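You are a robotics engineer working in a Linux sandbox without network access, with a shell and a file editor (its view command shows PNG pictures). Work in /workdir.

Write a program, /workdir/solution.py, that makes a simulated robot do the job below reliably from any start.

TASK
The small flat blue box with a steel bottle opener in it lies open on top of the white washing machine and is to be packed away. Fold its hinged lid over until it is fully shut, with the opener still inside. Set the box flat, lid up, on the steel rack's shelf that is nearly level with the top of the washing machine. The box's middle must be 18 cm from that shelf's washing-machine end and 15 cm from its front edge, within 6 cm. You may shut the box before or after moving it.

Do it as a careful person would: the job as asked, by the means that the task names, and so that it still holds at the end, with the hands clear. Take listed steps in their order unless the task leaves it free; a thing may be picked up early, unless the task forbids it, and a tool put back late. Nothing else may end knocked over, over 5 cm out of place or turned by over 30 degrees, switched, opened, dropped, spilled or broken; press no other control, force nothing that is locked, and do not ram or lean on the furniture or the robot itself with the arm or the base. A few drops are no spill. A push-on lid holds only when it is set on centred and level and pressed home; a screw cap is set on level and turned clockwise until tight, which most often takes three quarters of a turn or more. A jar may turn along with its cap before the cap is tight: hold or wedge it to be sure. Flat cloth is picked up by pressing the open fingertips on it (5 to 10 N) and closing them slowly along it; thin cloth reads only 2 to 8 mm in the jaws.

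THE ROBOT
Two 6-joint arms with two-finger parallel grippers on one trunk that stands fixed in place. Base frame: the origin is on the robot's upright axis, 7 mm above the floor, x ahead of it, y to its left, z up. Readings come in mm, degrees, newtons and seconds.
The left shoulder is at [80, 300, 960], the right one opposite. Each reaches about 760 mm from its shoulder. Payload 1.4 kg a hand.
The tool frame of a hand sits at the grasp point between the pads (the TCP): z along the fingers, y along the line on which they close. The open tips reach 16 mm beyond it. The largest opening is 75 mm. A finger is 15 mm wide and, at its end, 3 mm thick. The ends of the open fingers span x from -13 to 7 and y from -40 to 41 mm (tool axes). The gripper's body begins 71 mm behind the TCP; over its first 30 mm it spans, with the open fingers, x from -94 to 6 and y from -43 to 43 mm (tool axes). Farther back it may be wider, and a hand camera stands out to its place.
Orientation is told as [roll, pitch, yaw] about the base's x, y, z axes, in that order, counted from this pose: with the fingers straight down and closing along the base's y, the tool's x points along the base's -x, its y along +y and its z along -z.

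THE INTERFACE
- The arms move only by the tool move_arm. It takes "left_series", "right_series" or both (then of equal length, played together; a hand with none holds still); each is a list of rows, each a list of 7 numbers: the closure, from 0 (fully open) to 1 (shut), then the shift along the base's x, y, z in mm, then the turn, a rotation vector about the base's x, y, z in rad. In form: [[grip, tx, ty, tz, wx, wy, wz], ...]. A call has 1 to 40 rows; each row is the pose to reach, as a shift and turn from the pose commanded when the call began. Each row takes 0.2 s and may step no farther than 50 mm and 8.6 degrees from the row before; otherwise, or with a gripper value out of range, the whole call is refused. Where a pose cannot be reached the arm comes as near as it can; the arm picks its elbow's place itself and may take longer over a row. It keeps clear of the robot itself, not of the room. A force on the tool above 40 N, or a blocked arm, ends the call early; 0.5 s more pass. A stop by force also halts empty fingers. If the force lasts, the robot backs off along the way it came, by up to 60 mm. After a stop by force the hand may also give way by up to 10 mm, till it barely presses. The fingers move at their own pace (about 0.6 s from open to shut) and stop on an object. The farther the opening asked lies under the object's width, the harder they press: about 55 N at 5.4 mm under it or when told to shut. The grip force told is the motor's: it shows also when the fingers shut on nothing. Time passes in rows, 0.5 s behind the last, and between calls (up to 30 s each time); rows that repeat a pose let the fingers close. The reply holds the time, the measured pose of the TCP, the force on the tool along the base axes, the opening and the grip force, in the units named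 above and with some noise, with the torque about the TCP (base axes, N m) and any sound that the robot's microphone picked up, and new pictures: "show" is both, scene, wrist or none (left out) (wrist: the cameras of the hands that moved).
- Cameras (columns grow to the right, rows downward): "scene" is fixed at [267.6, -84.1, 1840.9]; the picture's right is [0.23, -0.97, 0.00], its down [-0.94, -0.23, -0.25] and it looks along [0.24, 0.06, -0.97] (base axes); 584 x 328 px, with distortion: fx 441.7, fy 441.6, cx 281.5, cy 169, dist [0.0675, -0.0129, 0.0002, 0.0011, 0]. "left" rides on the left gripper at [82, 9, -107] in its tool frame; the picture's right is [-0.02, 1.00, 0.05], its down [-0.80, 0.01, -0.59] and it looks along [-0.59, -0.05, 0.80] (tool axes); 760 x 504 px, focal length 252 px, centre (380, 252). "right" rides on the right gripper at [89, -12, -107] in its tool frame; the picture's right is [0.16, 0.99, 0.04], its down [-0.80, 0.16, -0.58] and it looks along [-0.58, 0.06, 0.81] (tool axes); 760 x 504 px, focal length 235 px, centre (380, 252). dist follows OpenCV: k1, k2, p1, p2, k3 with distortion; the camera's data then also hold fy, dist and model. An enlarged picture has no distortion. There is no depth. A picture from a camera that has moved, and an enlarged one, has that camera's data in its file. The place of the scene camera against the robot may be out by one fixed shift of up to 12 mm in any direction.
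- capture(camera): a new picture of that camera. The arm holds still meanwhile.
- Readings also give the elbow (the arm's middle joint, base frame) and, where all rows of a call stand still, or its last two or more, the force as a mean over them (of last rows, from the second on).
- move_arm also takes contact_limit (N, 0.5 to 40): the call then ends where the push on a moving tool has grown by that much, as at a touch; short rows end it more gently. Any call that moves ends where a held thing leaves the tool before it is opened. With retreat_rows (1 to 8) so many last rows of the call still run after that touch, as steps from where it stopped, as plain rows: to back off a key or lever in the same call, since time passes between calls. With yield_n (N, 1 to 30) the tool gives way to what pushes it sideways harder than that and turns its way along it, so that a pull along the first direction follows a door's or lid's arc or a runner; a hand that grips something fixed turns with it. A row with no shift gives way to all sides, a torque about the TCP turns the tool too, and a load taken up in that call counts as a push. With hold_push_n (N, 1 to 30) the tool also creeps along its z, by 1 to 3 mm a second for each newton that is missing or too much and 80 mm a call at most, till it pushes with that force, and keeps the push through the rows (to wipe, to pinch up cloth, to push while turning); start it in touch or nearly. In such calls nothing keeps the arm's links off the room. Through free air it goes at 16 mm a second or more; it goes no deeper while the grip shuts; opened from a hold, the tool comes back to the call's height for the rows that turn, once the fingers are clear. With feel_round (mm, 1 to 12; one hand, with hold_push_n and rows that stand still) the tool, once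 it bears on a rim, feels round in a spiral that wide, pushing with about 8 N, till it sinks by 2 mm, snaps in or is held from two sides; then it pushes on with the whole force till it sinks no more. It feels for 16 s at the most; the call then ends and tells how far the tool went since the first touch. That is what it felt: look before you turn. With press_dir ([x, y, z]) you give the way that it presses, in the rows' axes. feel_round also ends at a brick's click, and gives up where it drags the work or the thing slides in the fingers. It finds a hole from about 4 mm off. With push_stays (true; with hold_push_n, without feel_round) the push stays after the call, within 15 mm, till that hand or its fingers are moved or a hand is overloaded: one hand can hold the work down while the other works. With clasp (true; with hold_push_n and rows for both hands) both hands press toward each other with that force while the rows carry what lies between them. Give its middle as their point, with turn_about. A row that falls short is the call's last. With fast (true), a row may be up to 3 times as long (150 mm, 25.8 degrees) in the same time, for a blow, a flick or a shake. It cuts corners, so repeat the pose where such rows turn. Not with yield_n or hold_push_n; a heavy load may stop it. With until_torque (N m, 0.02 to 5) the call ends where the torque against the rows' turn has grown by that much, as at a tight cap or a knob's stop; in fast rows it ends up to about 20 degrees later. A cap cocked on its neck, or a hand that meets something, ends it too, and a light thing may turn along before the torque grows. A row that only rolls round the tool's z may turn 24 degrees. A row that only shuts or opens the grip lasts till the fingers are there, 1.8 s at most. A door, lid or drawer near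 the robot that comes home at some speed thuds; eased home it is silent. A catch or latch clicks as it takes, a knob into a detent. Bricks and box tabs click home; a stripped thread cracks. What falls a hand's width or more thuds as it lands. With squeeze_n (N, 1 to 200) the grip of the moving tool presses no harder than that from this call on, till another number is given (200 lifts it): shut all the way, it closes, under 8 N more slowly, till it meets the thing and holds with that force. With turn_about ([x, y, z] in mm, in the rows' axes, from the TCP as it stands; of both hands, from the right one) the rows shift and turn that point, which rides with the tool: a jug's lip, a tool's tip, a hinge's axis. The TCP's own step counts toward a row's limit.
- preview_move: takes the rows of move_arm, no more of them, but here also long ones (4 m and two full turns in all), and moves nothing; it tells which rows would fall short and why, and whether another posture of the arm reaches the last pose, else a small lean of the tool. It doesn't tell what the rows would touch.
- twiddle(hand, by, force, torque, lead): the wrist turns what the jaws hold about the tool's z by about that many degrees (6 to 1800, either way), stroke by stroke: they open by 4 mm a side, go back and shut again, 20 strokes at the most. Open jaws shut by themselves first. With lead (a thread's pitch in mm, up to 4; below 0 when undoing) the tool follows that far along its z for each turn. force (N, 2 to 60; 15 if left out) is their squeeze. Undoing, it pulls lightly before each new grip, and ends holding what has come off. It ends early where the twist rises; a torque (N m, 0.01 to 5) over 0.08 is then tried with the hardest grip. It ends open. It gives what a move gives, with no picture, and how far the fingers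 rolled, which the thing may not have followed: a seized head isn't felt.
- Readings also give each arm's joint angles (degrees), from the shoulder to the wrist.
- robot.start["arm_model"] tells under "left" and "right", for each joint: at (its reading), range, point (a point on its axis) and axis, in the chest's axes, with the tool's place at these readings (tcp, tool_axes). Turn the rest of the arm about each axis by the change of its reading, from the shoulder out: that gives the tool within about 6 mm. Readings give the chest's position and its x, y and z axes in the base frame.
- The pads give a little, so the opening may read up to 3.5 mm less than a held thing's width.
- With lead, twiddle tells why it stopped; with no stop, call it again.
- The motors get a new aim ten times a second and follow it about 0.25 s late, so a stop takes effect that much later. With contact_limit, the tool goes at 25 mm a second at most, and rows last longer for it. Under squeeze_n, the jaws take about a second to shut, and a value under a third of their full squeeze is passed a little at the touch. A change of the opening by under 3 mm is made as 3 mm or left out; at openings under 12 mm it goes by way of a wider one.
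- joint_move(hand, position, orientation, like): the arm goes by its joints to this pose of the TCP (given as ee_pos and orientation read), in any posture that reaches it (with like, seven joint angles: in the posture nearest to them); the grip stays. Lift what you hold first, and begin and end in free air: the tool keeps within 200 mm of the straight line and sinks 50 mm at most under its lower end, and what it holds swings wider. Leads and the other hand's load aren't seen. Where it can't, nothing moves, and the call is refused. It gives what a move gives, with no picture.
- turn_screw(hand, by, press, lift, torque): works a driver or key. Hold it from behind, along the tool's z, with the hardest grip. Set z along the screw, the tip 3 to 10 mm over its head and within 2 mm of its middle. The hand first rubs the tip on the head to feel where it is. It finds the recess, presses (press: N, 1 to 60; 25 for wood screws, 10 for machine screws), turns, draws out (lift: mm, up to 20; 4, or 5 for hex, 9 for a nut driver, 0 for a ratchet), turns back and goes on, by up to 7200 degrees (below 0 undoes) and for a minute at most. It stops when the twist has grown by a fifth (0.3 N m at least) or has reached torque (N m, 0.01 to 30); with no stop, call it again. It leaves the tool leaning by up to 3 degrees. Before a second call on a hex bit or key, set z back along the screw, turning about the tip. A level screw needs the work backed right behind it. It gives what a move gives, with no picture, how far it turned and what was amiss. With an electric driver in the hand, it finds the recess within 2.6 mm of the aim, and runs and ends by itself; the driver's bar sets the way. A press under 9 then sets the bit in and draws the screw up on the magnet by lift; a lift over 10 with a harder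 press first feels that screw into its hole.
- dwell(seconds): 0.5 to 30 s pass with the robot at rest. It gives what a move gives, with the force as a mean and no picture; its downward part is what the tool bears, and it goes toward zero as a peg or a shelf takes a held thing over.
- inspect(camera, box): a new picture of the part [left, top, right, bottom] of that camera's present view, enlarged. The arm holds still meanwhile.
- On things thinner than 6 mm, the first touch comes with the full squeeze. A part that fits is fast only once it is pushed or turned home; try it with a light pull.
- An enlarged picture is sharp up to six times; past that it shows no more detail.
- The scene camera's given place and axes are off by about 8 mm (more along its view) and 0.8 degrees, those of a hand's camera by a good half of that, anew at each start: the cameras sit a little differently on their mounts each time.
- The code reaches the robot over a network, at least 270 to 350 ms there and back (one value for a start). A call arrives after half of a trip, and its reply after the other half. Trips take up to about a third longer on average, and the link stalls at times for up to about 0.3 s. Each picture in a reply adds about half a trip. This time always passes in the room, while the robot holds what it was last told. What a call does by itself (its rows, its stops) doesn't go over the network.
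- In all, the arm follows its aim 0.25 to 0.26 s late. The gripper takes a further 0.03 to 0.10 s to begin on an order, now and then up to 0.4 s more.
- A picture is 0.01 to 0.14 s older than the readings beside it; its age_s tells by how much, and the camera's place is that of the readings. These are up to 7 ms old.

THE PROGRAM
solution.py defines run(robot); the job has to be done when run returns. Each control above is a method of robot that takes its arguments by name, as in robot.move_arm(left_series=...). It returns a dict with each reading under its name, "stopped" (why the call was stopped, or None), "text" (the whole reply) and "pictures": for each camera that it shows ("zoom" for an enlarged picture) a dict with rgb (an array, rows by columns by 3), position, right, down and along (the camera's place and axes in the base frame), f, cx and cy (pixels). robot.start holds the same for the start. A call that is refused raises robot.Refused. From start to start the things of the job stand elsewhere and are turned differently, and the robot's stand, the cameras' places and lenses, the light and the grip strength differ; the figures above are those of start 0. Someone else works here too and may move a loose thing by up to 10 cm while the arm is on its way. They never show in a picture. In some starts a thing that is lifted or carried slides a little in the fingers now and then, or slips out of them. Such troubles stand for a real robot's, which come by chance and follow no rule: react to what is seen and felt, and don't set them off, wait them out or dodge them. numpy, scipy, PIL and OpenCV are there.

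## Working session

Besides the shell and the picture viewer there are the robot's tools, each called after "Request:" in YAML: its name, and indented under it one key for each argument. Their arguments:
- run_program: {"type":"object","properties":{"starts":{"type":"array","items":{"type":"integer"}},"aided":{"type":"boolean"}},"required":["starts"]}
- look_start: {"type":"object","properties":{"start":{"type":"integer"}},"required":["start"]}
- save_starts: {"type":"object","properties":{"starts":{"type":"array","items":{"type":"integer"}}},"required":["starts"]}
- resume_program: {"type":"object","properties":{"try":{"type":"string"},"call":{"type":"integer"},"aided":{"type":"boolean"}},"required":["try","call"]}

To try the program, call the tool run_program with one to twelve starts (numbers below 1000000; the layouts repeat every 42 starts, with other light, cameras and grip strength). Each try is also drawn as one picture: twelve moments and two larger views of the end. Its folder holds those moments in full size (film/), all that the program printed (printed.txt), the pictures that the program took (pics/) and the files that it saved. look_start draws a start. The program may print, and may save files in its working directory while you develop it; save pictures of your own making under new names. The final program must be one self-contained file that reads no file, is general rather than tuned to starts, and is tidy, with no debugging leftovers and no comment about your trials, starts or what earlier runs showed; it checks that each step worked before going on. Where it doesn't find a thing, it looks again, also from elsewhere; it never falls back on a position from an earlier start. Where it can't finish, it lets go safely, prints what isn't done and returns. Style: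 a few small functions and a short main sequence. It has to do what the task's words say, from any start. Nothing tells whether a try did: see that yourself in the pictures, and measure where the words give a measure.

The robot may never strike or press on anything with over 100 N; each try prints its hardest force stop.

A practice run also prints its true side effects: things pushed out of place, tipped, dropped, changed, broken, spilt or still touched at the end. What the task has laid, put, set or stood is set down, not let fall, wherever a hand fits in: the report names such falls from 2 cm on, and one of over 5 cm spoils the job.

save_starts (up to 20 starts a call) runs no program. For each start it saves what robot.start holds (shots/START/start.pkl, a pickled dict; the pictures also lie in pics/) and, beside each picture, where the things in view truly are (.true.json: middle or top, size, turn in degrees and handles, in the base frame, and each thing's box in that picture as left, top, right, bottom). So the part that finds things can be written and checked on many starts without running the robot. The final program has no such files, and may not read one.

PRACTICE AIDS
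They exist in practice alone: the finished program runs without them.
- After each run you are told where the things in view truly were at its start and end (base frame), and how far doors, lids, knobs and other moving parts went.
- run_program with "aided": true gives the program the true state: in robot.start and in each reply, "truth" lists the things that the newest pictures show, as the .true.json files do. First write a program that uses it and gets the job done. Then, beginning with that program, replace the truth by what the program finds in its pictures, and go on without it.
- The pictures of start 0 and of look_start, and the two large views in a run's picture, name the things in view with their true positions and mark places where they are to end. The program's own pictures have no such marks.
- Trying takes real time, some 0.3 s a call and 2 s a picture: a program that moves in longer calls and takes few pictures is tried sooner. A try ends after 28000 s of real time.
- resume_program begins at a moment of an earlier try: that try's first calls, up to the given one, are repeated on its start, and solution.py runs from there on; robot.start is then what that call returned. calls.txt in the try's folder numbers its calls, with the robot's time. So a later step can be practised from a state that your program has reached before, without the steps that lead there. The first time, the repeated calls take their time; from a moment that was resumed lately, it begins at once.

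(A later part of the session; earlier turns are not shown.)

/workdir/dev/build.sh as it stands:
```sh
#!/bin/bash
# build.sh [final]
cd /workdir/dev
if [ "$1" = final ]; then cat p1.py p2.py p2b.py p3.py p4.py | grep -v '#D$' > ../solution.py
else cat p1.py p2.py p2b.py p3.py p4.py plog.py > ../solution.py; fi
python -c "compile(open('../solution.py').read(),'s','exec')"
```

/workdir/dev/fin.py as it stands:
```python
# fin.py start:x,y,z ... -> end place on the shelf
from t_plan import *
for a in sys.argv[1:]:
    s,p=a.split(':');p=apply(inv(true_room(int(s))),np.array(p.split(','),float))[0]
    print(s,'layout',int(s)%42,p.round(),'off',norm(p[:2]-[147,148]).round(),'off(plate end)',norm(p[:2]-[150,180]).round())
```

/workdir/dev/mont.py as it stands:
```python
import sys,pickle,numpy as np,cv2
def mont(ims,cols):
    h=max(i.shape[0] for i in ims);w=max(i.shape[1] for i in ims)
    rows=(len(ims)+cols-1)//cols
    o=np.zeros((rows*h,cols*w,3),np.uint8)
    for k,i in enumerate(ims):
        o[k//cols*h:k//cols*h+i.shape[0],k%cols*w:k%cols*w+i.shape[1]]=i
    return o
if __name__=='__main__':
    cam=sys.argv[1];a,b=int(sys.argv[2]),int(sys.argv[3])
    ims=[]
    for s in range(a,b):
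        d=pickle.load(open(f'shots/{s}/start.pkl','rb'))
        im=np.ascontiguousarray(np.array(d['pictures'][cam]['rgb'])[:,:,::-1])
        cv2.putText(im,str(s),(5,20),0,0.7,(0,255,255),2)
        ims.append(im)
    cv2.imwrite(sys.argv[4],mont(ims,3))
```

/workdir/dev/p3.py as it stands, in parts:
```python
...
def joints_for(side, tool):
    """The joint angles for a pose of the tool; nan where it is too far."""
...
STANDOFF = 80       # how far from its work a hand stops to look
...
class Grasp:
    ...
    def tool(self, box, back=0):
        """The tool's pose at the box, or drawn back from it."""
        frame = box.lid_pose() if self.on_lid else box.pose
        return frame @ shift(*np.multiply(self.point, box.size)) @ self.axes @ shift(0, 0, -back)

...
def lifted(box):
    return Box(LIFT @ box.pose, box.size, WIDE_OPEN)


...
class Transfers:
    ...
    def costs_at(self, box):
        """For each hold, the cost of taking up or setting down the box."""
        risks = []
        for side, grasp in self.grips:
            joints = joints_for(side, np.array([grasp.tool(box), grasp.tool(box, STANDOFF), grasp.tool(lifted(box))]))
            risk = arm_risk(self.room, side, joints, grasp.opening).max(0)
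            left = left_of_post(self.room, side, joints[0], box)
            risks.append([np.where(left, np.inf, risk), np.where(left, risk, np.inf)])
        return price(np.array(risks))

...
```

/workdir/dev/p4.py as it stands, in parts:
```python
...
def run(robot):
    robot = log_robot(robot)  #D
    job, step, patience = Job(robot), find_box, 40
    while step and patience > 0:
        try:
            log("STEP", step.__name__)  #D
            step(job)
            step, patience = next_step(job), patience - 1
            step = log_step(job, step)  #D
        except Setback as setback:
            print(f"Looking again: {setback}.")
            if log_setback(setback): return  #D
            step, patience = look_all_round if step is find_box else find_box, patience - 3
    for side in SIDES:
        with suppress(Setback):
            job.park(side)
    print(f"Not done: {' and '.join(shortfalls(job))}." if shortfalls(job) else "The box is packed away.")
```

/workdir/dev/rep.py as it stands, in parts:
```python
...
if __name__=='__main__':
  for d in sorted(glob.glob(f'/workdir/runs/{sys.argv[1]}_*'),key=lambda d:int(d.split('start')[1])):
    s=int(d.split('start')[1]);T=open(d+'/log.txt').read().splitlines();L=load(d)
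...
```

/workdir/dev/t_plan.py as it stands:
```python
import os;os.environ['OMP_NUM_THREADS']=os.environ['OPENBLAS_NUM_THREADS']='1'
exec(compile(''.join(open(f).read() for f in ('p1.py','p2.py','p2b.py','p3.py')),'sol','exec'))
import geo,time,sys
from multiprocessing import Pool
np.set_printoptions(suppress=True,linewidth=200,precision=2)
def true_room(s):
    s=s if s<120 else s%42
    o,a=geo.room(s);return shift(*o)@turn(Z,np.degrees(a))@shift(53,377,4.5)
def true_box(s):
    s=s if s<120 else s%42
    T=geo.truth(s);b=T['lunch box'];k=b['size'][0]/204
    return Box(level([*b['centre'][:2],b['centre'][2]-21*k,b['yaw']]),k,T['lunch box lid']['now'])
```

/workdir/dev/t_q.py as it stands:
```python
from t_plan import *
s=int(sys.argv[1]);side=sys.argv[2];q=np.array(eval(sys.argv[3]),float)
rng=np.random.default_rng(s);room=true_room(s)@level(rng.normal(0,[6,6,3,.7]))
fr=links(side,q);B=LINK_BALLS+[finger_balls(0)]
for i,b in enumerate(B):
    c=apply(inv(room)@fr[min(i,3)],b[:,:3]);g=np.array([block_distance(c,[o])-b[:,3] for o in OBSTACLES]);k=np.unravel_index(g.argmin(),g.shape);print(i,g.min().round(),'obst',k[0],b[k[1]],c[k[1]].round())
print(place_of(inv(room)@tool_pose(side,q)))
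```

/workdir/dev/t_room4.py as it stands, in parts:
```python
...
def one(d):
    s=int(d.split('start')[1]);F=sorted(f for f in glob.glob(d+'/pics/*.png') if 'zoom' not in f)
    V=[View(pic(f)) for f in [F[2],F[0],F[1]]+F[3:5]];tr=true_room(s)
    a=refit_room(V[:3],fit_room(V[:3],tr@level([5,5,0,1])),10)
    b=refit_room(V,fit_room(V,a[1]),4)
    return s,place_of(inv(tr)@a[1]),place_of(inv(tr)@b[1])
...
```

```bash
cd /workdir/dev && python - <<'E'
s=open('p3.py').read()
s=s.replace("""            joints = joints_for(side, np.array([grasp.tool(box), grasp.tool(box, STANDOFF), grasp.tool(lifted(box))]))
""","""            tools = [grasp.tool(b) for b in (box, replace(box, lid=WIDE_OPEN), lifted(box))]
            joints = joints_for(side, np.array([*tools, grasp.tool(box, STANDOFF)]))
""")
open('p3.py','w').write(s)
E
python t_q.py 35 right '[29,41,57,30,45,42]'; SEED=0 python mock.py | sed 's/The box is packed away./OK/' | cut -c1-150
```

```text
0 342.0 obst 7 [  0.   0. 130.  48.] [-397. -313.  277.]
1 133.0 obst 0 [-60   0 210  45] [-140. -151.  409.]
2 12.0 obst 0 [-66   0  74  38] [-26. -80. 410.]
3 29.0 obst 0 [-12.  30. -85.  24.] [ 10. -88. 301.]
4 64.0 obst 0 [-12.  13. -55.  13.] [  29. -112.  284.]
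[  65.91 -136.11  247.2   132.28]
0 |rlid70 FRONT [150,150,45] sl0.1 sl0.2 OK risk 0.10 155s (8)
1 |lwall55 [120,-195,-60] |llid70 [150,150,-15] sl0.1 sl0.2 OK risk 0.14 182s (13)
2 sr0.0 |rwall99 [120,-195,-60] |llid70 [150,150,-30] sl0.1 sl0.2 OK risk 0.11 215s (15)
3 |rlid70 [30,-195,150] |llid70 FRONT [150,162,150] sl0.1 sl0.2 OK risk 0.10 207s (10)
4 sr0.1 |lwall55 FRONT [150,150,-30] sl0.1 sl0.2 OK risk 0.37 202s (11)
5 sr0.0 |rwall99 [165,-150,-60] |llid70 [150,150,-30] sl0.1 sl0.2 OK risk 0.12 202s (18)
6 sl0.0 |lwall99 [30,-195,-90] |llid70 [150,150,-30] sl0.1 sl0.2 OK risk 0.24 208s (17)
7 |rlid70 FRONT [150,150,45] sl0.1 sl0.3 OK risk 0.18 165s (6)
8 |rlid0 [30,-285,15] |llid0 FRONT [150,150,0] sl0.1 sl0.2 OK risk 0.18 196s (11)
9 sr0.0 |rwall55 [165,-150,-45] |llid70 [150,150,-30] sl0.1 sl0.2 OK risk 0.15 211s (23)
10 |llid77 [30,-285,0] |llid0 FRONT [150,150,0] sl0.1 sl0.2 OK risk 0.34 193s (26)
11 sr0.0 |rwall99 [120,-195,-60] |llid70 [150,150,-30] sl0.2 sl0.2 OK risk 0.15 219s (15)
12 ! travel [17,26,94,60,0,16] |rlid70 [210,-150,-180] |lwall99 [340,250,-15] |llid45 [162,150,-15] sl0.1 sl0.2 OK risk 1.01 253s (26)
13 |rlid77 FRONT [162,150,150] sl0.2 sl0.2 OK risk 0.13 164s (13)
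14 ! travel [0,26,93,60,0,0] ! travel [0,27,93,60,0,0] sr0.2 |rlid77 [160,115,-135] |lwall99 [150,150,-30] sl0.3 sl0.2 OK risk 3.97 217s (19)
15 sr0.0 |rwall99 [120,-195,-60] |llid70 [150,150,-30] sl0.1 sl0.2 OK risk 0.11 204s (16)
16 sl0.1 |lwall55 [120,-195,-60] |llid70 [150,150,-30] sl0.1 sl0.2 OK risk 0.43 196s (19)
17 |rwall99 [120,-195,-60] |llid70 [150,150,-30] sl0.1 sl0.2 OK risk 0.11 198s (11)
18 sr0.1 |llid0 FRONT [150,150,90] sl0.1 sl0.2 OK risk 0.10 173s (11)
19 sr0.2 |llid70 FRONT [150,150,135] sl0.1 sl0.2 OK risk 0.12 180s (10)
20 |rwall55 FRONT [138,138,-15] sl0.1 sl0.2 OK risk 0.27 151s (13)
21 sr0.0 |rwall99 [210,-150,-45] |llid70 [150,150,-30] sl0.2 sl0.2 OK risk 0.16 209s (14)
22 sr0.0 |lwall55 FRONT [150,150,-15] sl0.1 sl0.2 OK risk 0.12 189s (13)
23 sr0.2 |rlid0 [30,-195,90] |llid0 FRONT [150,162,90] sl0.1 sl0.2 OK risk 0.12 211s (15)
24 |rwall55 FRONT [150,150,-15] sl0.1 sl0.2 OK risk 0.15 148s (10)
25 |llid77 FRONT [150,150,135] sl0.1 sl0.2 OK risk 0.16 178s (21)
26 sr0.2 |llid70 FRONT [150,150,135] sl0.1 sl0.2 OK risk 0.15 186s (10)
27 sr0.2 |llid45 FRONT [162,162,135] sl0.1 sl0.2 OK risk 0.08 181s (11)
28 |rlid70 FRONT [150,150,45] sl0.1 sl0.2 OK risk 0.08 153s (7)
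29 sr0.1 |lwall99 FRONT [150,150,-30] sl0.1 sl0.2 OK risk 0.11 179s (24)
30 sr0.1 |rlid45 FRONT [150,150,60] sl0.1 sl0.2 OK risk 0.08 160s (13)
31 sr0.0 |rwall99 FRONT [138,138,-30] sl0.1 sl0.2 OK risk 0.27 170s (13)
32 ! travel [-1,24,92,59,0,0] |rlid45 [160,115,-150] |lwall99 [150,150,-30] sl0.1 sl0.2 OK risk 0.73 193s (15)
33 |rlid0 FRONT [150,150,60] sl0.1 sl0.2 OK risk 0.14 153s (9)
34 sr0.0 |llid70 [150,150,-45] sl0.2 sl0.2 OK risk 0.15 175s (14)
35 sr0.4 |llid70 FRONT [150,150,150] sl0.2 sl0.2 OK risk 0.17 195s (11)
36 |rlid0 [162,138,-150] sr0.2 sl0.2 OK risk 0.26 178s (9)
37 sr0.1 |rlid45 FRONT [150,150,60] sl0.1 sl0.2 OK risk 0.11 164s (13)
38 sl0.0 |lwall99 [120,-195,-60] |llid70 [150,150,-30] sl0.2 sl0.2 OK risk 0.21 203s (19)
39 sr0.1 |rlid70 FRONT [150,162,150] sl0.1 sl0.2 OK risk 0.14 162s (27)
40 sr0.2 |rlid0 [30,-195,90] |llid0 FRONT [150,150,90] sl0.1 sl0.2 OK risk 0.14 210s (18)
41 sl0.2 |llid0 [75,-240,135] |rlid70 [30,-240,-150] |lwall55 [75,-195,-75] |llid77 [150,150,-30] sl0.2 sl0.2 OK risk 0.31 339s (32)
```

```bash
cd /workdir/dev && ./build.sh final && grep -c 'log_\|truth\|open(' ../solution.py; md5sum ../solution.py
```

```text
0
71e17b22e956b65058ac50cfaf970cdb  ../solution.py
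```

Request:
run_program:
  starts: [1008,1009,1010,1011,1012,1013,1014,1015,1016,1017,1018,1019]

```text
start 1008: the program ran to its end; ended at 229 s after 58 calls; force stops 0; side effects: none; picture: runs/034_start1008/film.png
truly, at the start (base frame, mm): lunch box middle [574.0, -211.0, 864.0], turned 25.0 degrees; lunch box lid middle [544.0, -146.0, 961.0], turned to 75.0 degrees (shut 0.0, open 105.0); washing machine program dial middle [418.0, -389.0, 769.0], turned to 0.0 degrees (shut 0.0, open 315.0); washing machine soap drawer middle [504.0, -206.0, 762.0], slid to 0.0 (shut 0.0, open 200.0); bottle opener middle [587.0, -238.0, 849.0], turned 25.0 degrees; washing machine power button middle [431.0, -544.0, 753.0], slid to -0.0 (shut 0.0, open 2.0); washing machine start button middle [434.0, -649.0, 753.0], slid to -0.0 (shut 0.0, open 2.0); glasses case middle [698.0, -554.0, 863.0], turned -71.0 degrees; blue hot box upper catch middle [350.0, 136.0, 508.0], turned to -0.0 degrees (shut 0.0, open 90.0)
truly, at the end (base frame, mm): lunch box middle [612.0, 127.0, 794.0], turned 45.0 degrees; lunch box lid middle [614.0, 125.0, 838.0], turned to -0.0 degrees (shut 0.0, open 105.0); washing machine program dial middle [418.0, -389.0, 769.0], turned to 0.0 degrees (shut 0.0, open 315.0)
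truly, parts that move: lunch box lid turns from 0 (shut) to 105 (open) degrees: 75 at the start, -0 to 105 on the way, -0 at the end; washing machine program dial turns from 0 (shut) to 315 (open) degrees: 0 at the start, 0 to 0 on the way, 0 at the end; washing machine soap drawer slides from 0 (shut) to 200 (open) mm: 0 at the start, 0 to 0 on the way, 0 at the end; washing machine power button slides from 0 (shut) to 2 (open) mm: -0 at the start, -0 to -0 on the way, -0 at the end; washing machine start button slides from 0 (shut) to 2 (open) mm: -0 at the start, -0 to -0 on the way, -0 at the end; blue hot box upper catch turns from 0 (shut) to 90 (open) degrees: -0 at the start, -0 to -0 on the way, -0 at the end
The box is packed away.

start 1009: the program ran to its end; ended at 257 s after 76 calls; force stops 0; side effects: none; picture: runs/034_start1009/film.png
truly, at the start (base frame, mm): lunch box middle [544.0, 274.0, 873.0], turned -6.0 degrees; lunch box lid middle [558.0, 394.0, 968.0], turned to 105.0 degrees (shut 0.0, open 105.0); washing machine power button middle [622.0, -60.0, 760.0], slid to -0.0 (shut 0.0, open 2.0); washing machine program dial middle [509.0, 47.0, 776.0], turned to 0.0 degrees (shut 0.0, open 315.0); blue hot box upper catch middle [109.0, 394.0, 515.0], turned to -0.0 degrees (shut 0.0, open 90.0)
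truly, at the end (base frame, mm): lunch box middle [307.0, 579.0, 803.0], turned 31.0 degrees; lunch box lid middle [309.0, 576.0, 852.0], turned to -0.0 degrees (shut 0.0, open 105.0); bottle opener middle [324.0, 554.0, 786.0], turned 31.0 degrees
truly, parts that move: lunch box lid turns from 0 (shut) to 105 (open) degrees: 105 at the start, -0 to 105 on the way, -0 at the end; washing machine power button slides from 0 (shut) to 2 (open) mm: -0 at the start, -0 to -0 on the way, -0 at the end; washing machine program dial turns from 0 (shut) to 315 (open) degrees: 0 at the start, 0 to 0 on the way, 0 at the end; blue hot box upper catch turns from 0 (shut) to 90 (open) degrees: -0 at the start, -0 to -0 on the way, -0 at the end; washing machine soap drawer slides from 0 (shut) to 200 (open) mm: 0 at the start, 0 to 0 on the way, 0 at the end; washing machine start button slides from 0 (shut) to 2 (open) mm: -0 at the start, -0 to -0 on the way, -0 at the end
The box is packed away.

start 1010: the program ran to its end; ended at 310 s after 89 calls; force stops 0; side effects: none; picture: runs/034_start1010/film.png
truly, at the start (base frame, mm): lunch box middle [595.0, -302.0, 871.0], turned -144.0 degrees; lunch box lid middle [642.0, -365.0, 978.0], turned to 75.1 degrees (shut 0.0, open 105.0); washing machine soap drawer middle [439.0, -261.0, 768.0], slid to 0.0 (shut 0.0, open 200.0); washing machine program dial middle [334.0, -434.0, 775.0], turned to 0.0 degrees (shut 0.0, open 315.0); bottle opener middle [577.0, -278.0, 855.0], turned -144.0 degrees; washing machine power button middle [329.0, -589.0, 759.0], slid to -0.0 (shut 0.0, open 2.0); blue hot box upper catch middle [323.0, 96.0, 514.0], turned to -0.0 degrees (shut 0.0, open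 90.0)
truly, at the end (base frame, mm): lunch box middle [603.0, 74.0, 801.0], turned -36.0 degrees; lunch box lid middle [602.0, 72.0, 850.0], turned to -0.0 degrees (shut 0.0, open 105.0); washing machine program dial middle [334.0, -434.0, 775.0], turned to 0.0 degrees (shut 0.0, open 315.0); washing machine power button middle [329.0, -589.0, 759.0], slid to -0.0 (shut 0.0, open 2.0); washing machine start button middle [321.0, -694.0, 759.0], slid to -0.0 (shut 0.0, open 2.0)
truly, parts that move: lunch box lid turns from 0 (shut) to 105 (open) degrees: 75.1 at the start, -0 to 105 on the way, -0 at the end; washing machine soap drawer slides from 0 (shut) to 200 (open) mm: 0 at the start, 0 to 0 on the way, 0 at the end; washing machine program dial turns from 0 (shut) to 315 (open) degrees: 0 at the start, 0 to 0 on the way, 0 at the end; washing machine power button slides from 0 (shut) to 2 (open) mm: -0 at the start, -0 to -0 on the way, -0 at the end; blue hot box upper catch turns from 0 (shut) to 90 (open) degrees: -0 at the start, -0 to -0 on the way, -0 at the end; washing machine start button slides from 0 (shut) to 2 (open) mm: -0 at the start, -0 to -0 on the way, -0 at the end; tumble dryer water tank slides from 0 (shut) to 200 (open) mm: 0 at the start, 0 to 0 on the way, 0 at the end
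The box is packed away.

start 1011: the program ran to its end; ended at 603 s after 175 calls; force stops 0; side effects: none; picture: runs/034_start1011/film.png
truly, at the start (base frame, mm): lunch box middle [714.0, -164.0, 875.0], turned 152.0 degrees; lunch box lid middle [679.0, -232.0, 978.0], turned to 75.1 degrees (shut 0.0, open 105.0); washing machine program dial middle [456.0, -286.0, 779.0], turned to 0.0 degrees (shut 0.0, open 315.0); washing machine power button middle [452.0, -441.0, 763.0], slid to -0.0 (shut 0.0, open 2.0); washing machine soap drawer middle [562.0, -113.0, 772.0], slid to 0.0 (shut 0.0, open 200.0); washing machine start button middle [444.0, -546.0, 763.0], slid to -0.0 (shut 0.0, open 2.0); bottle opener middle [727.0, -138.0, 859.0], turned 152.0 degrees; blue hot box upper catch middle [446.0, 244.0, 518.0], turned to -0.0 degrees (shut 0.0, open 90.0); washing machine door middle [464.0, -293.0, 445.0], turned to 0.0 degrees (shut 0.0, open 130.0)
truly, at the end (base frame, mm): lunch box middle [711.0, 252.0, 805.0], turned 129.0 degrees; lunch box lid middle [714.0, 254.0, 852.0], turned to -0.0 degrees (shut 0.0, open 105.0)
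truly, parts that move: lunch box lid turns from 0 (shut) to 105 (open) degrees: 75.1 at the start, -0 to 105 on the way, -0 at the end; washing machine program dial turns from 0 (shut) to 315 (open) degrees: 0 at the start, 0 to 0 on the way, 0 at the end; washing machine power button slides from 0 (shut) to 2 (open) mm: -0 at the start, -0 to -0 on the way, -0 at the end; washing machine soap drawer slides from 0 (shut) to 200 (open) mm: 0 at the start, 0 to 0 on the way, 0 at the end; washing machine start button slides from 0 (shut) to 2 (open) mm: -0 at the start, -0 to -0 on the way, -0 at the end; blue hot box upper catch turns from 0 (shut) to 90 (open) degrees: -0 at the start, -0 to -0 on the way, -0 at the end; washing machine door turns from 0 (shut) to 130 (open) degrees: 0 at the start, 0 to 0 on the way, 0 at the end; tumble dryer water tank slides from 0 (shut) to 200 (open) mm: 0 at the start, 0 to 0 on the way, 0 at the end
Looking again: the box is not in the jaws.
Looking again: the box has moved.
The box is packed away.

start 1012: the program ran to its end; ended at 260 s after 68 calls; force stops 0; side effects: none; picture: runs/034_start1012/film.png
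truly, at the start (base frame, mm): lunch box middle [597.0, -207.0, 862.0], turned -76.0 degrees; lunch box lid middle [667.0, -189.0, 961.0], turned to 75.0 degrees (shut 0.0, open 105.0); washing machine program dial middle [485.0, -340.0, 768.0], turned to 0.0 degrees (shut 0.0, open 315.0); bottle opener middle [568.0, -215.0, 847.0], turned -76.0 degrees; washing machine power button middle [498.0, -495.0, 752.0], slid to -0.0 (shut 0.0, open 2.0); washing machine soap drawer middle [571.0, -157.0, 761.0], slid to 0.0 (shut 0.0, open 200.0); washing machine start button middle [501.0, -600.0, 752.0], slid to -0.0 (shut 0.0, open 2.0); blue hot box upper catch middle [416.0, 185.0, 506.0], turned to -0.0 degrees (shut 0.0, open 90.0)
truly, at the end (base frame, mm): lunch box middle [662.0, 206.0, 792.0], turned -17.0 degrees; lunch box lid middle [661.0, 204.0, 837.0], turned to -0.0 degrees (shut 0.0, open 105.0)
truly, parts that move: lunch box lid turns from 0 (shut) to 105 (open) degrees: 75 at the start, -0 to 105 on the way, -0 at the end; washing machine program dial turns from 0 (shut) to 315 (open) degrees: 0 at the start, 0 to 0 on the way, 0 at the end; washing machine power button slides from 0 (shut) to 2 (open) mm: -0 at the start, -0 to -0 on the way, -0 at the end; washing machine soap drawer slides from 0 (shut) to 200 (open) mm: 0 at the start, 0 to 0 on the way, 0 at the end; washing machine start button slides from 0 (shut) to 2 (open) mm: -0 at the start, -0 to -0 on the way, -0 at the end; blue hot box upper catch turns from 0 (shut) to 90 (open) degrees: -0 at the start, -0 to -0 on the way, -0 at the end; tumble dryer water tank slides from 0 (shut) to 200 (open) mm: 0 at the start, 0 to 0 on the way, 0 at the end
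The box is packed away.

start 1013: the program ran to its end; ended at 276 s after 77 calls; force stops 0; side effects: none; picture: runs/034_start1013/film.png
truly, at the start (base frame, mm): lunch box middle [489.0, -258.0, 876.0], turned -124.0 degrees; lunch box lid middle [549.0, -299.0, 978.0], turned to 72.7 degrees (shut 0.0, open 105.0); washing machine program dial middle [320.0, -342.0, 780.0], turned to 0.0 degrees (shut 0.0, open 315.0); bottle opener middle [464.0, -242.0, 860.0], turned -124.0 degrees; washing machine soap drawer middle [424.0, -168.0, 773.0], slid to 0.0 (shut 0.0, open 200.0); washing machine power button middle [318.0, -498.0, 764.0], slid to -0.0 (shut 0.0, open 2.0); blue hot box upper catch middle [303.0, 187.0, 519.0], turned to -0.0 degrees (shut 0.0, open 90.0); washing machine door middle [328.0, -350.0, 446.0], turned to 0.0 degrees (shut 0.0, open 130.0)
truly, at the end (base frame, mm): lunch box middle [537.0, 176.0, 806.0], turned -44.0 degrees; lunch box lid middle [535.0, 174.0, 852.0], turned to -0.0 degrees (shut 0.0, open 105.0); washing machine power button middle [318.0, -498.0, 764.0], slid to -0.0 (shut 0.0, open 2.0); washing machine start button middle [311.0, -602.0, 764.0], slid to -0.0 (shut 0.0, open 2.0); washing machine program dial middle [320.0, -342.0, 780.0], turned to 0.0 degrees (shut 0.0, open 315.0)
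truly, parts that move: lunch box lid turns from 0 (shut) to 105 (open) degrees: 72.7 at the start, -0 to 105 on the way, -0 at the end; washing machine program dial turns from 0 (shut) to 315 (open) degrees: 0 at the start, 0 to 0 on the way, 0 at the end; washing machine soap drawer slides from 0 (shut) to 200 (open) mm: 0 at the start, 0 to 0 on the way, 0 at the end; washing machine power button slides from 0 (shut) to 2 (open) mm: -0 at the start, -0 to -0 on the way, -0 at the end; blue hot box upper catch turns from 0 (shut) to 90 (open) degrees: -0 at the start, -0 to -0 on the way, -0 at the end; washing machine door turns from 0 (shut) to 130 (open) degrees: 0 at the start, 0 to 0 on the way, 0 at the end; tumble dryer water tank slides from 0 (shut) to 200 (open) mm: 0 at the start, 0 to 0 on the way, 0 at the end; washing machine start button slides from 0 (shut) to 2 (open) mm: -0 at the start, -0 to -0 on the way, -0 at the end
Looking again: the box has moved.
The box is packed away.

start 1014: the program ran to its end; ended at 294 s after 86 calls; force stops 0; side effects: none; picture: runs/034_start1014/film.png
truly, at the start (base frame, mm): lunch box middle [566.0, 249.0, 870.0], turned -129.0 degrees; lunch box lid middle [623.0, 203.0, 969.0], turned to 75.0 degrees (shut 0.0, open 105.0); washing machine program dial middle [553.0, 59.0, 775.0], turned to 0.0 degrees (shut 0.0, open 315.0); washing machine power button middle [678.0, -33.0, 759.0], slid to -0.0 (shut 0.0, open 2.0)
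truly, at the end (base frame, mm): lunch box middle [283.0, 530.0, 800.0], turned 17.0 degrees; lunch box lid middle [284.0, 527.0, 845.0], turned to -0.0 degrees (shut 0.0, open 105.0); bottle opener middle [328.0, 503.0, 785.0], turned 27.0 degrees
truly, parts that move: lunch box lid turns from 0 (shut) to 105 (open) degrees: 75 at the start, -0 to 105 on the way, -0 at the end; washing machine program dial turns from 0 (shut) to 315 (open) degrees: 0 at the start, 0 to 0 on the way, 0 at the end; washing machine power button slides from 0 (shut) to 2 (open) mm: -0 at the start, -0 to -0 on the way, -0 at the end; washing machine soap drawer slides from 0 (shut) to 200 (open) mm: 0 at the start, 0 to 0 on the way, 0 at the end; blue hot box upper catch turns from 0 (shut) to 90 (open) degrees: -0 at the start, -0 to -0 on the way, -0 at the end
The box is packed away.

start 1015: the program ran to its end; ended at 296 s after 84 calls; force stops 0; side effects: none; picture: runs/034_start1015/film.png
truly, at the start (base frame, mm): lunch box middle [589.0, -210.0, 880.0], turned 49.0 degrees; lunch box lid middle [538.0, -166.0, 973.0], turned to 75.0 degrees (shut 0.0, open 105.0); washing machine program dial middle [437.0, -317.0, 786.0], turned to 0.0 degrees (shut 0.0, open 315.0); washing machine power button middle [441.0, -472.0, 770.0], slid to -0.0 (shut 0.0, open 2.0); washing machine soap drawer middle [533.0, -139.0, 779.0], slid to 0.0 (shut 0.0, open 200.0); bottle opener middle [612.0, -229.0, 866.0], turned 49.0 degrees; washing machine start button middle [438.0, -577.0, 770.0], slid to -0.0 (shut 0.0, open 2.0); blue hot box upper catch middle [398.0, 212.0, 525.0], turned to -0.0 degrees (shut 0.0, open 90.0)
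truly, at the end (base frame, mm): lunch box middle [659.0, 199.0, 810.0], turned 14.0 degrees; lunch box lid middle [659.0, 197.0, 852.0], turned to -0.0 degrees (shut 0.0, open 105.0)
truly, parts that move: lunch box lid turns from 0 (shut) to 105 (open) degrees: 75 at the start, -0 to 105 on the way, -0 at the end; washing machine program dial turns from 0 (shut) to 315 (open) degrees: 0 at the start, 0 to 0 on the way, 0 at the end; washing machine power button slides from 0 (shut) to 2 (open) mm: -0 at the start, -0 to -0 on the way, -0 at the end; washing machine soap drawer slides from 0 (shut) to 200 (open) mm: 0 at the start, 0 to 0 on the way, 0 at the end; washing machine start button slides from 0 (shut) to 2 (open) mm: -0 at the start, -0 to -0 on the way, -0 at the end; blue hot box upper catch turns from 0 (shut) to 90 (open) degrees: -0 at the start, -0 to -0 on the way, -0 at the end
The box is packed away.

start 1016: the program ran to its end; ended at 235 s after 61 calls; force stops 0; side effects: none; picture: runs/034_start1016/film.png
truly, at the start (base frame, mm): lunch box middle [558.0, -117.0, 879.0], turned 95.0 degrees; lunch box lid middle [437.0, -129.0, 975.0], turned to 105.0 degrees (shut 0.0, open 105.0); washing machine program dial middle [421.0, -269.0, 783.0], turned to 0.0 degrees (shut 0.0, open 315.0); washing machine power button middle [447.0, -422.0, 767.0], slid to -0.0 (shut 0.0, open 2.0); washing machine start button middle [459.0, -526.0, 767.0], slid to -0.0 (shut 0.0, open 2.0); washing machine soap drawer middle [491.0, -79.0, 776.0], slid to 0.0 (shut 0.0, open 200.0); bottle opener middle [588.0, -114.0, 862.0], turned 95.0 degrees; blue hot box upper catch middle [308.0, 249.0, 521.0], turned to -0.0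 degrees (shut 0.0, open 90.0)
truly, at the end (base frame, mm): lunch box middle [562.0, 303.0, 809.0], turned 97.0 degrees; lunch box lid middle [565.0, 304.0, 859.0], turned to -0.0 degrees (shut 0.0, open 105.0)
truly, parts that move: lunch box lid turns from 0 (shut) to 105 (open) degrees: 105 at the start, -0 to 105 on the way, -0 at the end; washing machine program dial turns from 0 (shut) to 315 (open) degrees: 0 at the start, 0 to 0 on the way, 0 at the end; washing machine power button slides from 0 (shut) to 2 (open) mm: -0 at the start, -0 to -0 on the way, -0 at the end; washing machine start button slides from 0 (shut) to 2 (open) mm: -0 at the start, -0 to -0 on the way, -0 at the end; washing machine soap drawer slides from 0 (shut) to 200 (open) mm: 0 at the start, 0 to 0 on the way, 0 at the end; blue hot box upper catch turns from 0 (shut) to 90 (open) degrees: -0 at the start, -0 to -0 on the way, -0 at the end; tumble dryer water tank slides from 0 (shut) to 200 (open) mm: 0 at the start, 0 to 0 on the way, 0 at the end
The box is packed away.

start 1017: the program ran to its end; ended at 259 s after 65 calls; force stops 0; side effects: none; picture: runs/034_start1017/film.png
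truly, at the start (base frame, mm): lunch box middle [466.0, -265.0, 870.0], turned -99.0 degrees; hire rack lower shelf top [768.0, 877.0, 780.0], turned -95.0 degrees; lunch box lid middle [534.0, -276.0, 964.0], turned to 75.0 degrees (shut 0.0, open 105.0); bottle opener middle [436.0, -261.0, 856.0], turned -99.0 degrees; washing machine program dial middle [343.0, -407.0, 776.0], turned to 0.0 degrees (shut 0.0, open 315.0); washing machine soap drawer middle [450.0, -235.0, 770.0], slid to 0.0 (shut 0.0, open 200.0); washing machine power button middle [338.0, -562.0, 760.0], slid to -0.0 (shut 0.0, open 2.0); blue hot box upper catch middle [335.0, 123.0, 515.0], turned to -0.0 degrees (shut 0.0, open 90.0)
truly, at the end (base frame, mm): lunch box middle [595.0, 97.0, 800.0], turned -35.0 degrees; hire rack lower shelf top [768.0, 877.0, 780.0], turned -95.0 degrees; lunch box lid middle [594.0, 95.0, 843.0], turned to -0.0 degrees (shut 0.0, open 105.0); washing machine power button middle [338.0, -562.0, 760.0], slid to -0.0 (shut 0.0, open 2.0); washing machine program dial middle [343.0, -407.0, 776.0], turned to 0.0 degrees (shut 0.0, open 315.0); washing machine start button middle [329.0, -666.0, 760.0], slid to -0.0 (shut 0.0, open 2.0)
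truly, parts that move: lunch box lid turns from 0 (shut) to 105 (open) degrees: 75 at the start, -0 to 105 on the way, -0 at the end; washing machine program dial turns from 0 (shut) to 315 (open) degrees: 0 at the start, 0 to 0 on the way, 0 at the end; washing machine soap drawer slides from 0 (shut) to 200 (open) mm: 0 at the start, 0 to 0 on the way, 0 at the end; washing machine power button slides from 0 (shut) to 2 (open) mm: -0 at the start, -0 to -0 on the way, -0 at the end; blue hot box upper catch turns from 0 (shut) to 90 (open) degrees: -0 at the start, -0 to -0 on the way, -0 at the end; tumble dryer water tank slides from 0 (shut) to 200 (open) mm: 0 at the start, 0 to 0 on the way, 0 at the end; washing machine start button slides from 0 (shut) to 2 (open) mm: -0 at the start, -0 to -0 on the way, -0 at the end
The box is packed away.

start 1018: the program ran to its end; ended at 238 s after 58 calls; force stops 0; side effects: none; picture: runs/034_start1018/film.png
truly, at the start (base frame, mm): lunch box middle [658.0, -82.0, 877.0], turned 4.0 degrees; lunch box lid middle [653.0, -15.0, 974.0], turned to 71.9 degrees (shut 0.0, open 105.0); washing machine program dial middle [407.0, -250.0, 782.0], turned to 0.0 degrees (shut 0.0, open 315.0); washing machine power button middle [426.0, -404.0, 766.0], slid to -0.0 (shut 0.0, open 2.0); washing machine start button middle [433.0, -508.0, 766.0], slid to -0.0 (shut 0.0, open 2.0); washing machine soap drawer middle [486.0, -63.0, 775.0], slid to 0.0 (shut 0.0, open 200.0); bottle opener middle [661.0, -112.0, 862.0], turned 4.0 degrees; blue hot box upper catch middle [319.0, 273.0, 521.0], turned to -0.0 degrees (shut 0.0, open 90.0); washing machine door middle [416.0, -256.0, 448.0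], turned to 0.0 degrees (shut 0.0, open 130.0); tumble dryer water tank middle [502.0, -721.0, 774.0], slid to 0.0 (shut 0.0, open 200.0)
truly, at the end (base frame, mm): lunch box middle [567.0, 272.0, 807.0], turned 42.0 degrees; lunch box lid middle [568.0, 270.0, 851.0], turned to -0.0 degrees (shut 0.0, open 105.0)
truly, parts that move: lunch box lid turns from 0 (shut) to 105 (open) degrees: 71.9 at the start, -0 to 105 on the way, -0 at the end; washing machine program dial turns from 0 (shut) to 315 (open) degrees: 0 at the start, 0 to 0 on the way, 0 at the end; washing machine power button slides from 0 (shut) to 2 (open) mm: -0 at the start, -0 to -0 on the way, -0 at the end; washing machine start button slides from 0 (shut) to 2 (open) mm: -0 at the start, -0 to -0 on the way, -0 at the end; washing machine soap drawer slides from 0 (shut) to 200 (open) mm: 0 at the start, 0 to 0 on the way, 0 at the end; blue hot box upper catch turns from 0 (shut) to 90 (open) degrees: -0 at the start, -0 to -0 on the way, -0 at the end; washing machine door turns from 0 (shut) to 130 (open) degrees: 0 at the start, 0 to 0 on the way, 0 at the end; tumble dryer water tank slides from 0 (shut) to 200 (open) mm: 0 at the start, 0 to 0 on the way, 0 at the end
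The box is packed away.

start 1019: the program ran to its end; ended at 361 s after 99 calls; force stops 0; side effects: none; picture: runs/034_start1019/film.png
truly, at the start (base frame, mm): lunch box middle [569.0, -259.0, 875.0], turned -151.0 degrees; lunch box lid middle [605.0, -325.0, 977.0], turned to 75.1 degrees (shut 0.0, open 105.0); washing machine program dial middle [406.0, -340.0, 779.0], turned to 0.0 degrees (shut 0.0, open 315.0); washing machine power button middle [407.0, -495.0, 763.0], slid to -0.0 (shut 0.0, open 2.0); bottle opener middle [554.0, -233.0, 859.0], turned -151.0 degrees; washing machine soap drawer middle [505.0, -164.0, 772.0], slid to 0.0 (shut 0.0, open 200.0); washing machine start button middle [402.0, -600.0, 763.0], slid to -0.0 (shut 0.0, open 2.0); glasses case middle [616.0, -522.0, 871.0], turned -53.0 degrees; blue hot box upper catch middle [377.0, 189.0, 517.0], turned to -0.0 degrees (shut 0.0, open 90.0)
truly, at the end (base frame, mm): lunch box middle [605.0, 173.0, 805.0], turned -40.0 degrees; hire rack lower shelf top [779.0, 959.0, 782.0], turned -93.0 degrees; lunch box lid middle [603.0, 171.0, 851.0], turned to -0.0 degrees (shut 0.0, open 105.0); washing machine start button middle [402.0, -600.0, 763.0], slid to -0.0 (shut 0.0, open 2.0)
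truly, parts that move: lunch box lid turns from 0 (shut) to 105 (open) degrees: 75.1 at the start, -0 to 105 on the way, -0 at the end; washing machine program dial turns from 0 (shut) to 315 (open) degrees: 0 at the start, 0 to 0 on the way, 0 at the end; washing machine power button slides from 0 (shut) to 2 (open) mm: -0 at the start, -0 to -0 on the way, -0 at the end; washing machine soap drawer slides from 0 (shut) to 200 (open) mm: 0 at the start, 0 to 0 on the way, 0 at the end; washing machine start button slides from 0 (shut) to 2 (open) mm: -0 at the start, -0 to -0 on the way, -0 at the end; blue hot box upper catch turns from 0 (shut) to 90 (open) degrees: -0 at the start, -0 to -0 on the way, -0 at the end; washing machine door turns from 0 (shut) to 130 (open) degrees: 0 at the start, 0 to 0 on the way, 0 at the end
The box is packed away.
```

```bash
cd /workdir/dev && python fin.py 1008:612,127,794 1009:307,579,803 1010:603,74,801 1011:711,252,805 1012:662,206,792 1013:537,176,806 1014:283,530,800 1015:659,199,810 1016:562,303,809 1017:595,97,800 1018:567,272,807 1019:605,173,805 | tee -a final.txt; cat > opener.py <<'E'
# opener.py RUN: the hand picture after the last zoom of each start
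import sys,glob,cv2
from mont import mont
ims=[]
for d in sorted(glob.glob(f'/workdir/runs/{sys.argv[1]}_*')):
    F=sorted(glob.glob(d+'/pics/*.png'));k=max(i for i,f in enumerate(F) if 'zoom' in f and len(F)-i>5)
    im=cv2.resize(cv2.imread(F[k+1])[:380,130:630],(316,240));cv2.putText(im,d[-4:],(3,20),0,.7,(0,255,255),2);ims.append(im)
cv2.imwrite('m1.png',mont(ims,4))
E
python opener.py 034
```

```text
1008 layout 0 [146. 133.  20.] off 15.0 off(plate end) 47.0
1009 layout 1 [155. 149.  22.] off 8.0 off(plate end) 32.0
1010 layout 2 [166. 150.  21.] off 19.0 off(plate end) 33.0
1011 layout 3 [148. 179.  21.] off 31.0 off(plate end) 2.0
1012 layout 4 [130. 164.  20.] off 23.0 off(plate end) 26.0
1013 layout 5 [118. 155.  21.] off 30.0 off(plate end) 41.0
1014 layout 6 [131. 130.  20.] off 24.0 off(plate end) 54.0
1015 layout 7 [145. 144.  19.] off 4.0 off(plate end) 36.0
1016 layout 8 [143. 175.  22.] off 27.0 off(plate end) 9.0
1017 layout 9 [145. 146.  19.] off 2.0 off(plate end) 34.0
1018 layout 10 [131. 133.  20.] off 22.0 off(plate end) 51.0
1019 layout 11 [113. 145.  22.] off 35.0 off(plate end) 51.0
```

View /workdir/dev/m1.png

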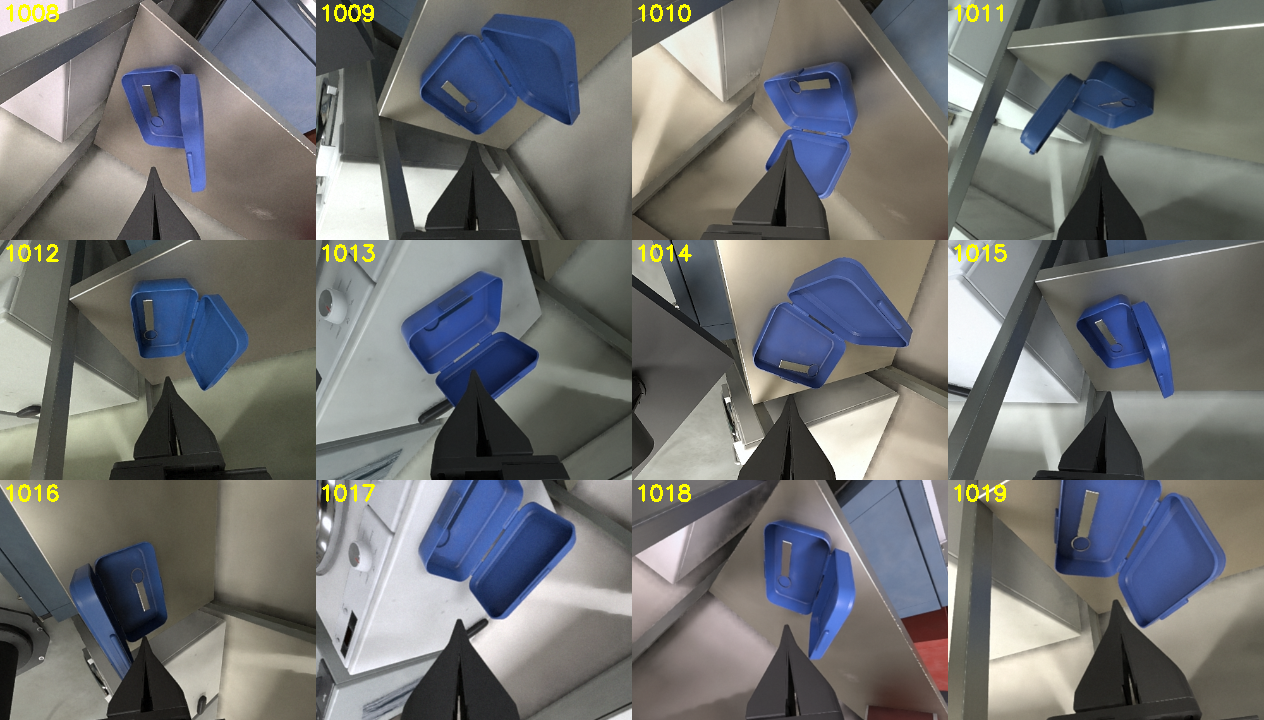

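```bash
cd /workdir/dev && cat > opener.py <<'E'
# opener.py RUN [starts]: the hand picture taken just before the fold
import sys,glob,cv2
from mont import mont
ims=[]
for d in sorted(glob.glob(f'/workdir/runs/{sys.argv[1]}_*')):
    if sys.argv[2:] and d[-4:] not in sys.argv[2:]: continue
    F=[f for f in sorted(glob.glob(d+'/pics/*.png')) if 'left' in f or 'right' in f]
    im=cv2.resize(cv2.imread(F[-5])[:380,130:630],(316,240));cv2.putText(im,d[-4:],(3,20),0,.7,(0,255,255),2);ims.append(im)
cv2.imwrite('m1.png',mont(ims,min(4,len(ims))))
E
python opener.py 034 1013 1017; md5sum ../solution.py
```

```text
71e17b22e956b65058ac50cfaf970cdb  ../solution.py
```

View /workdir/dev/m1.png

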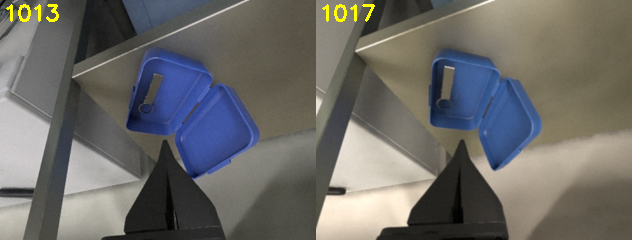

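```bash
cd /workdir/dev; md5sum ../solution.py
```

```text
71e17b22e956b65058ac50cfaf970cdb  ../solution.py
```

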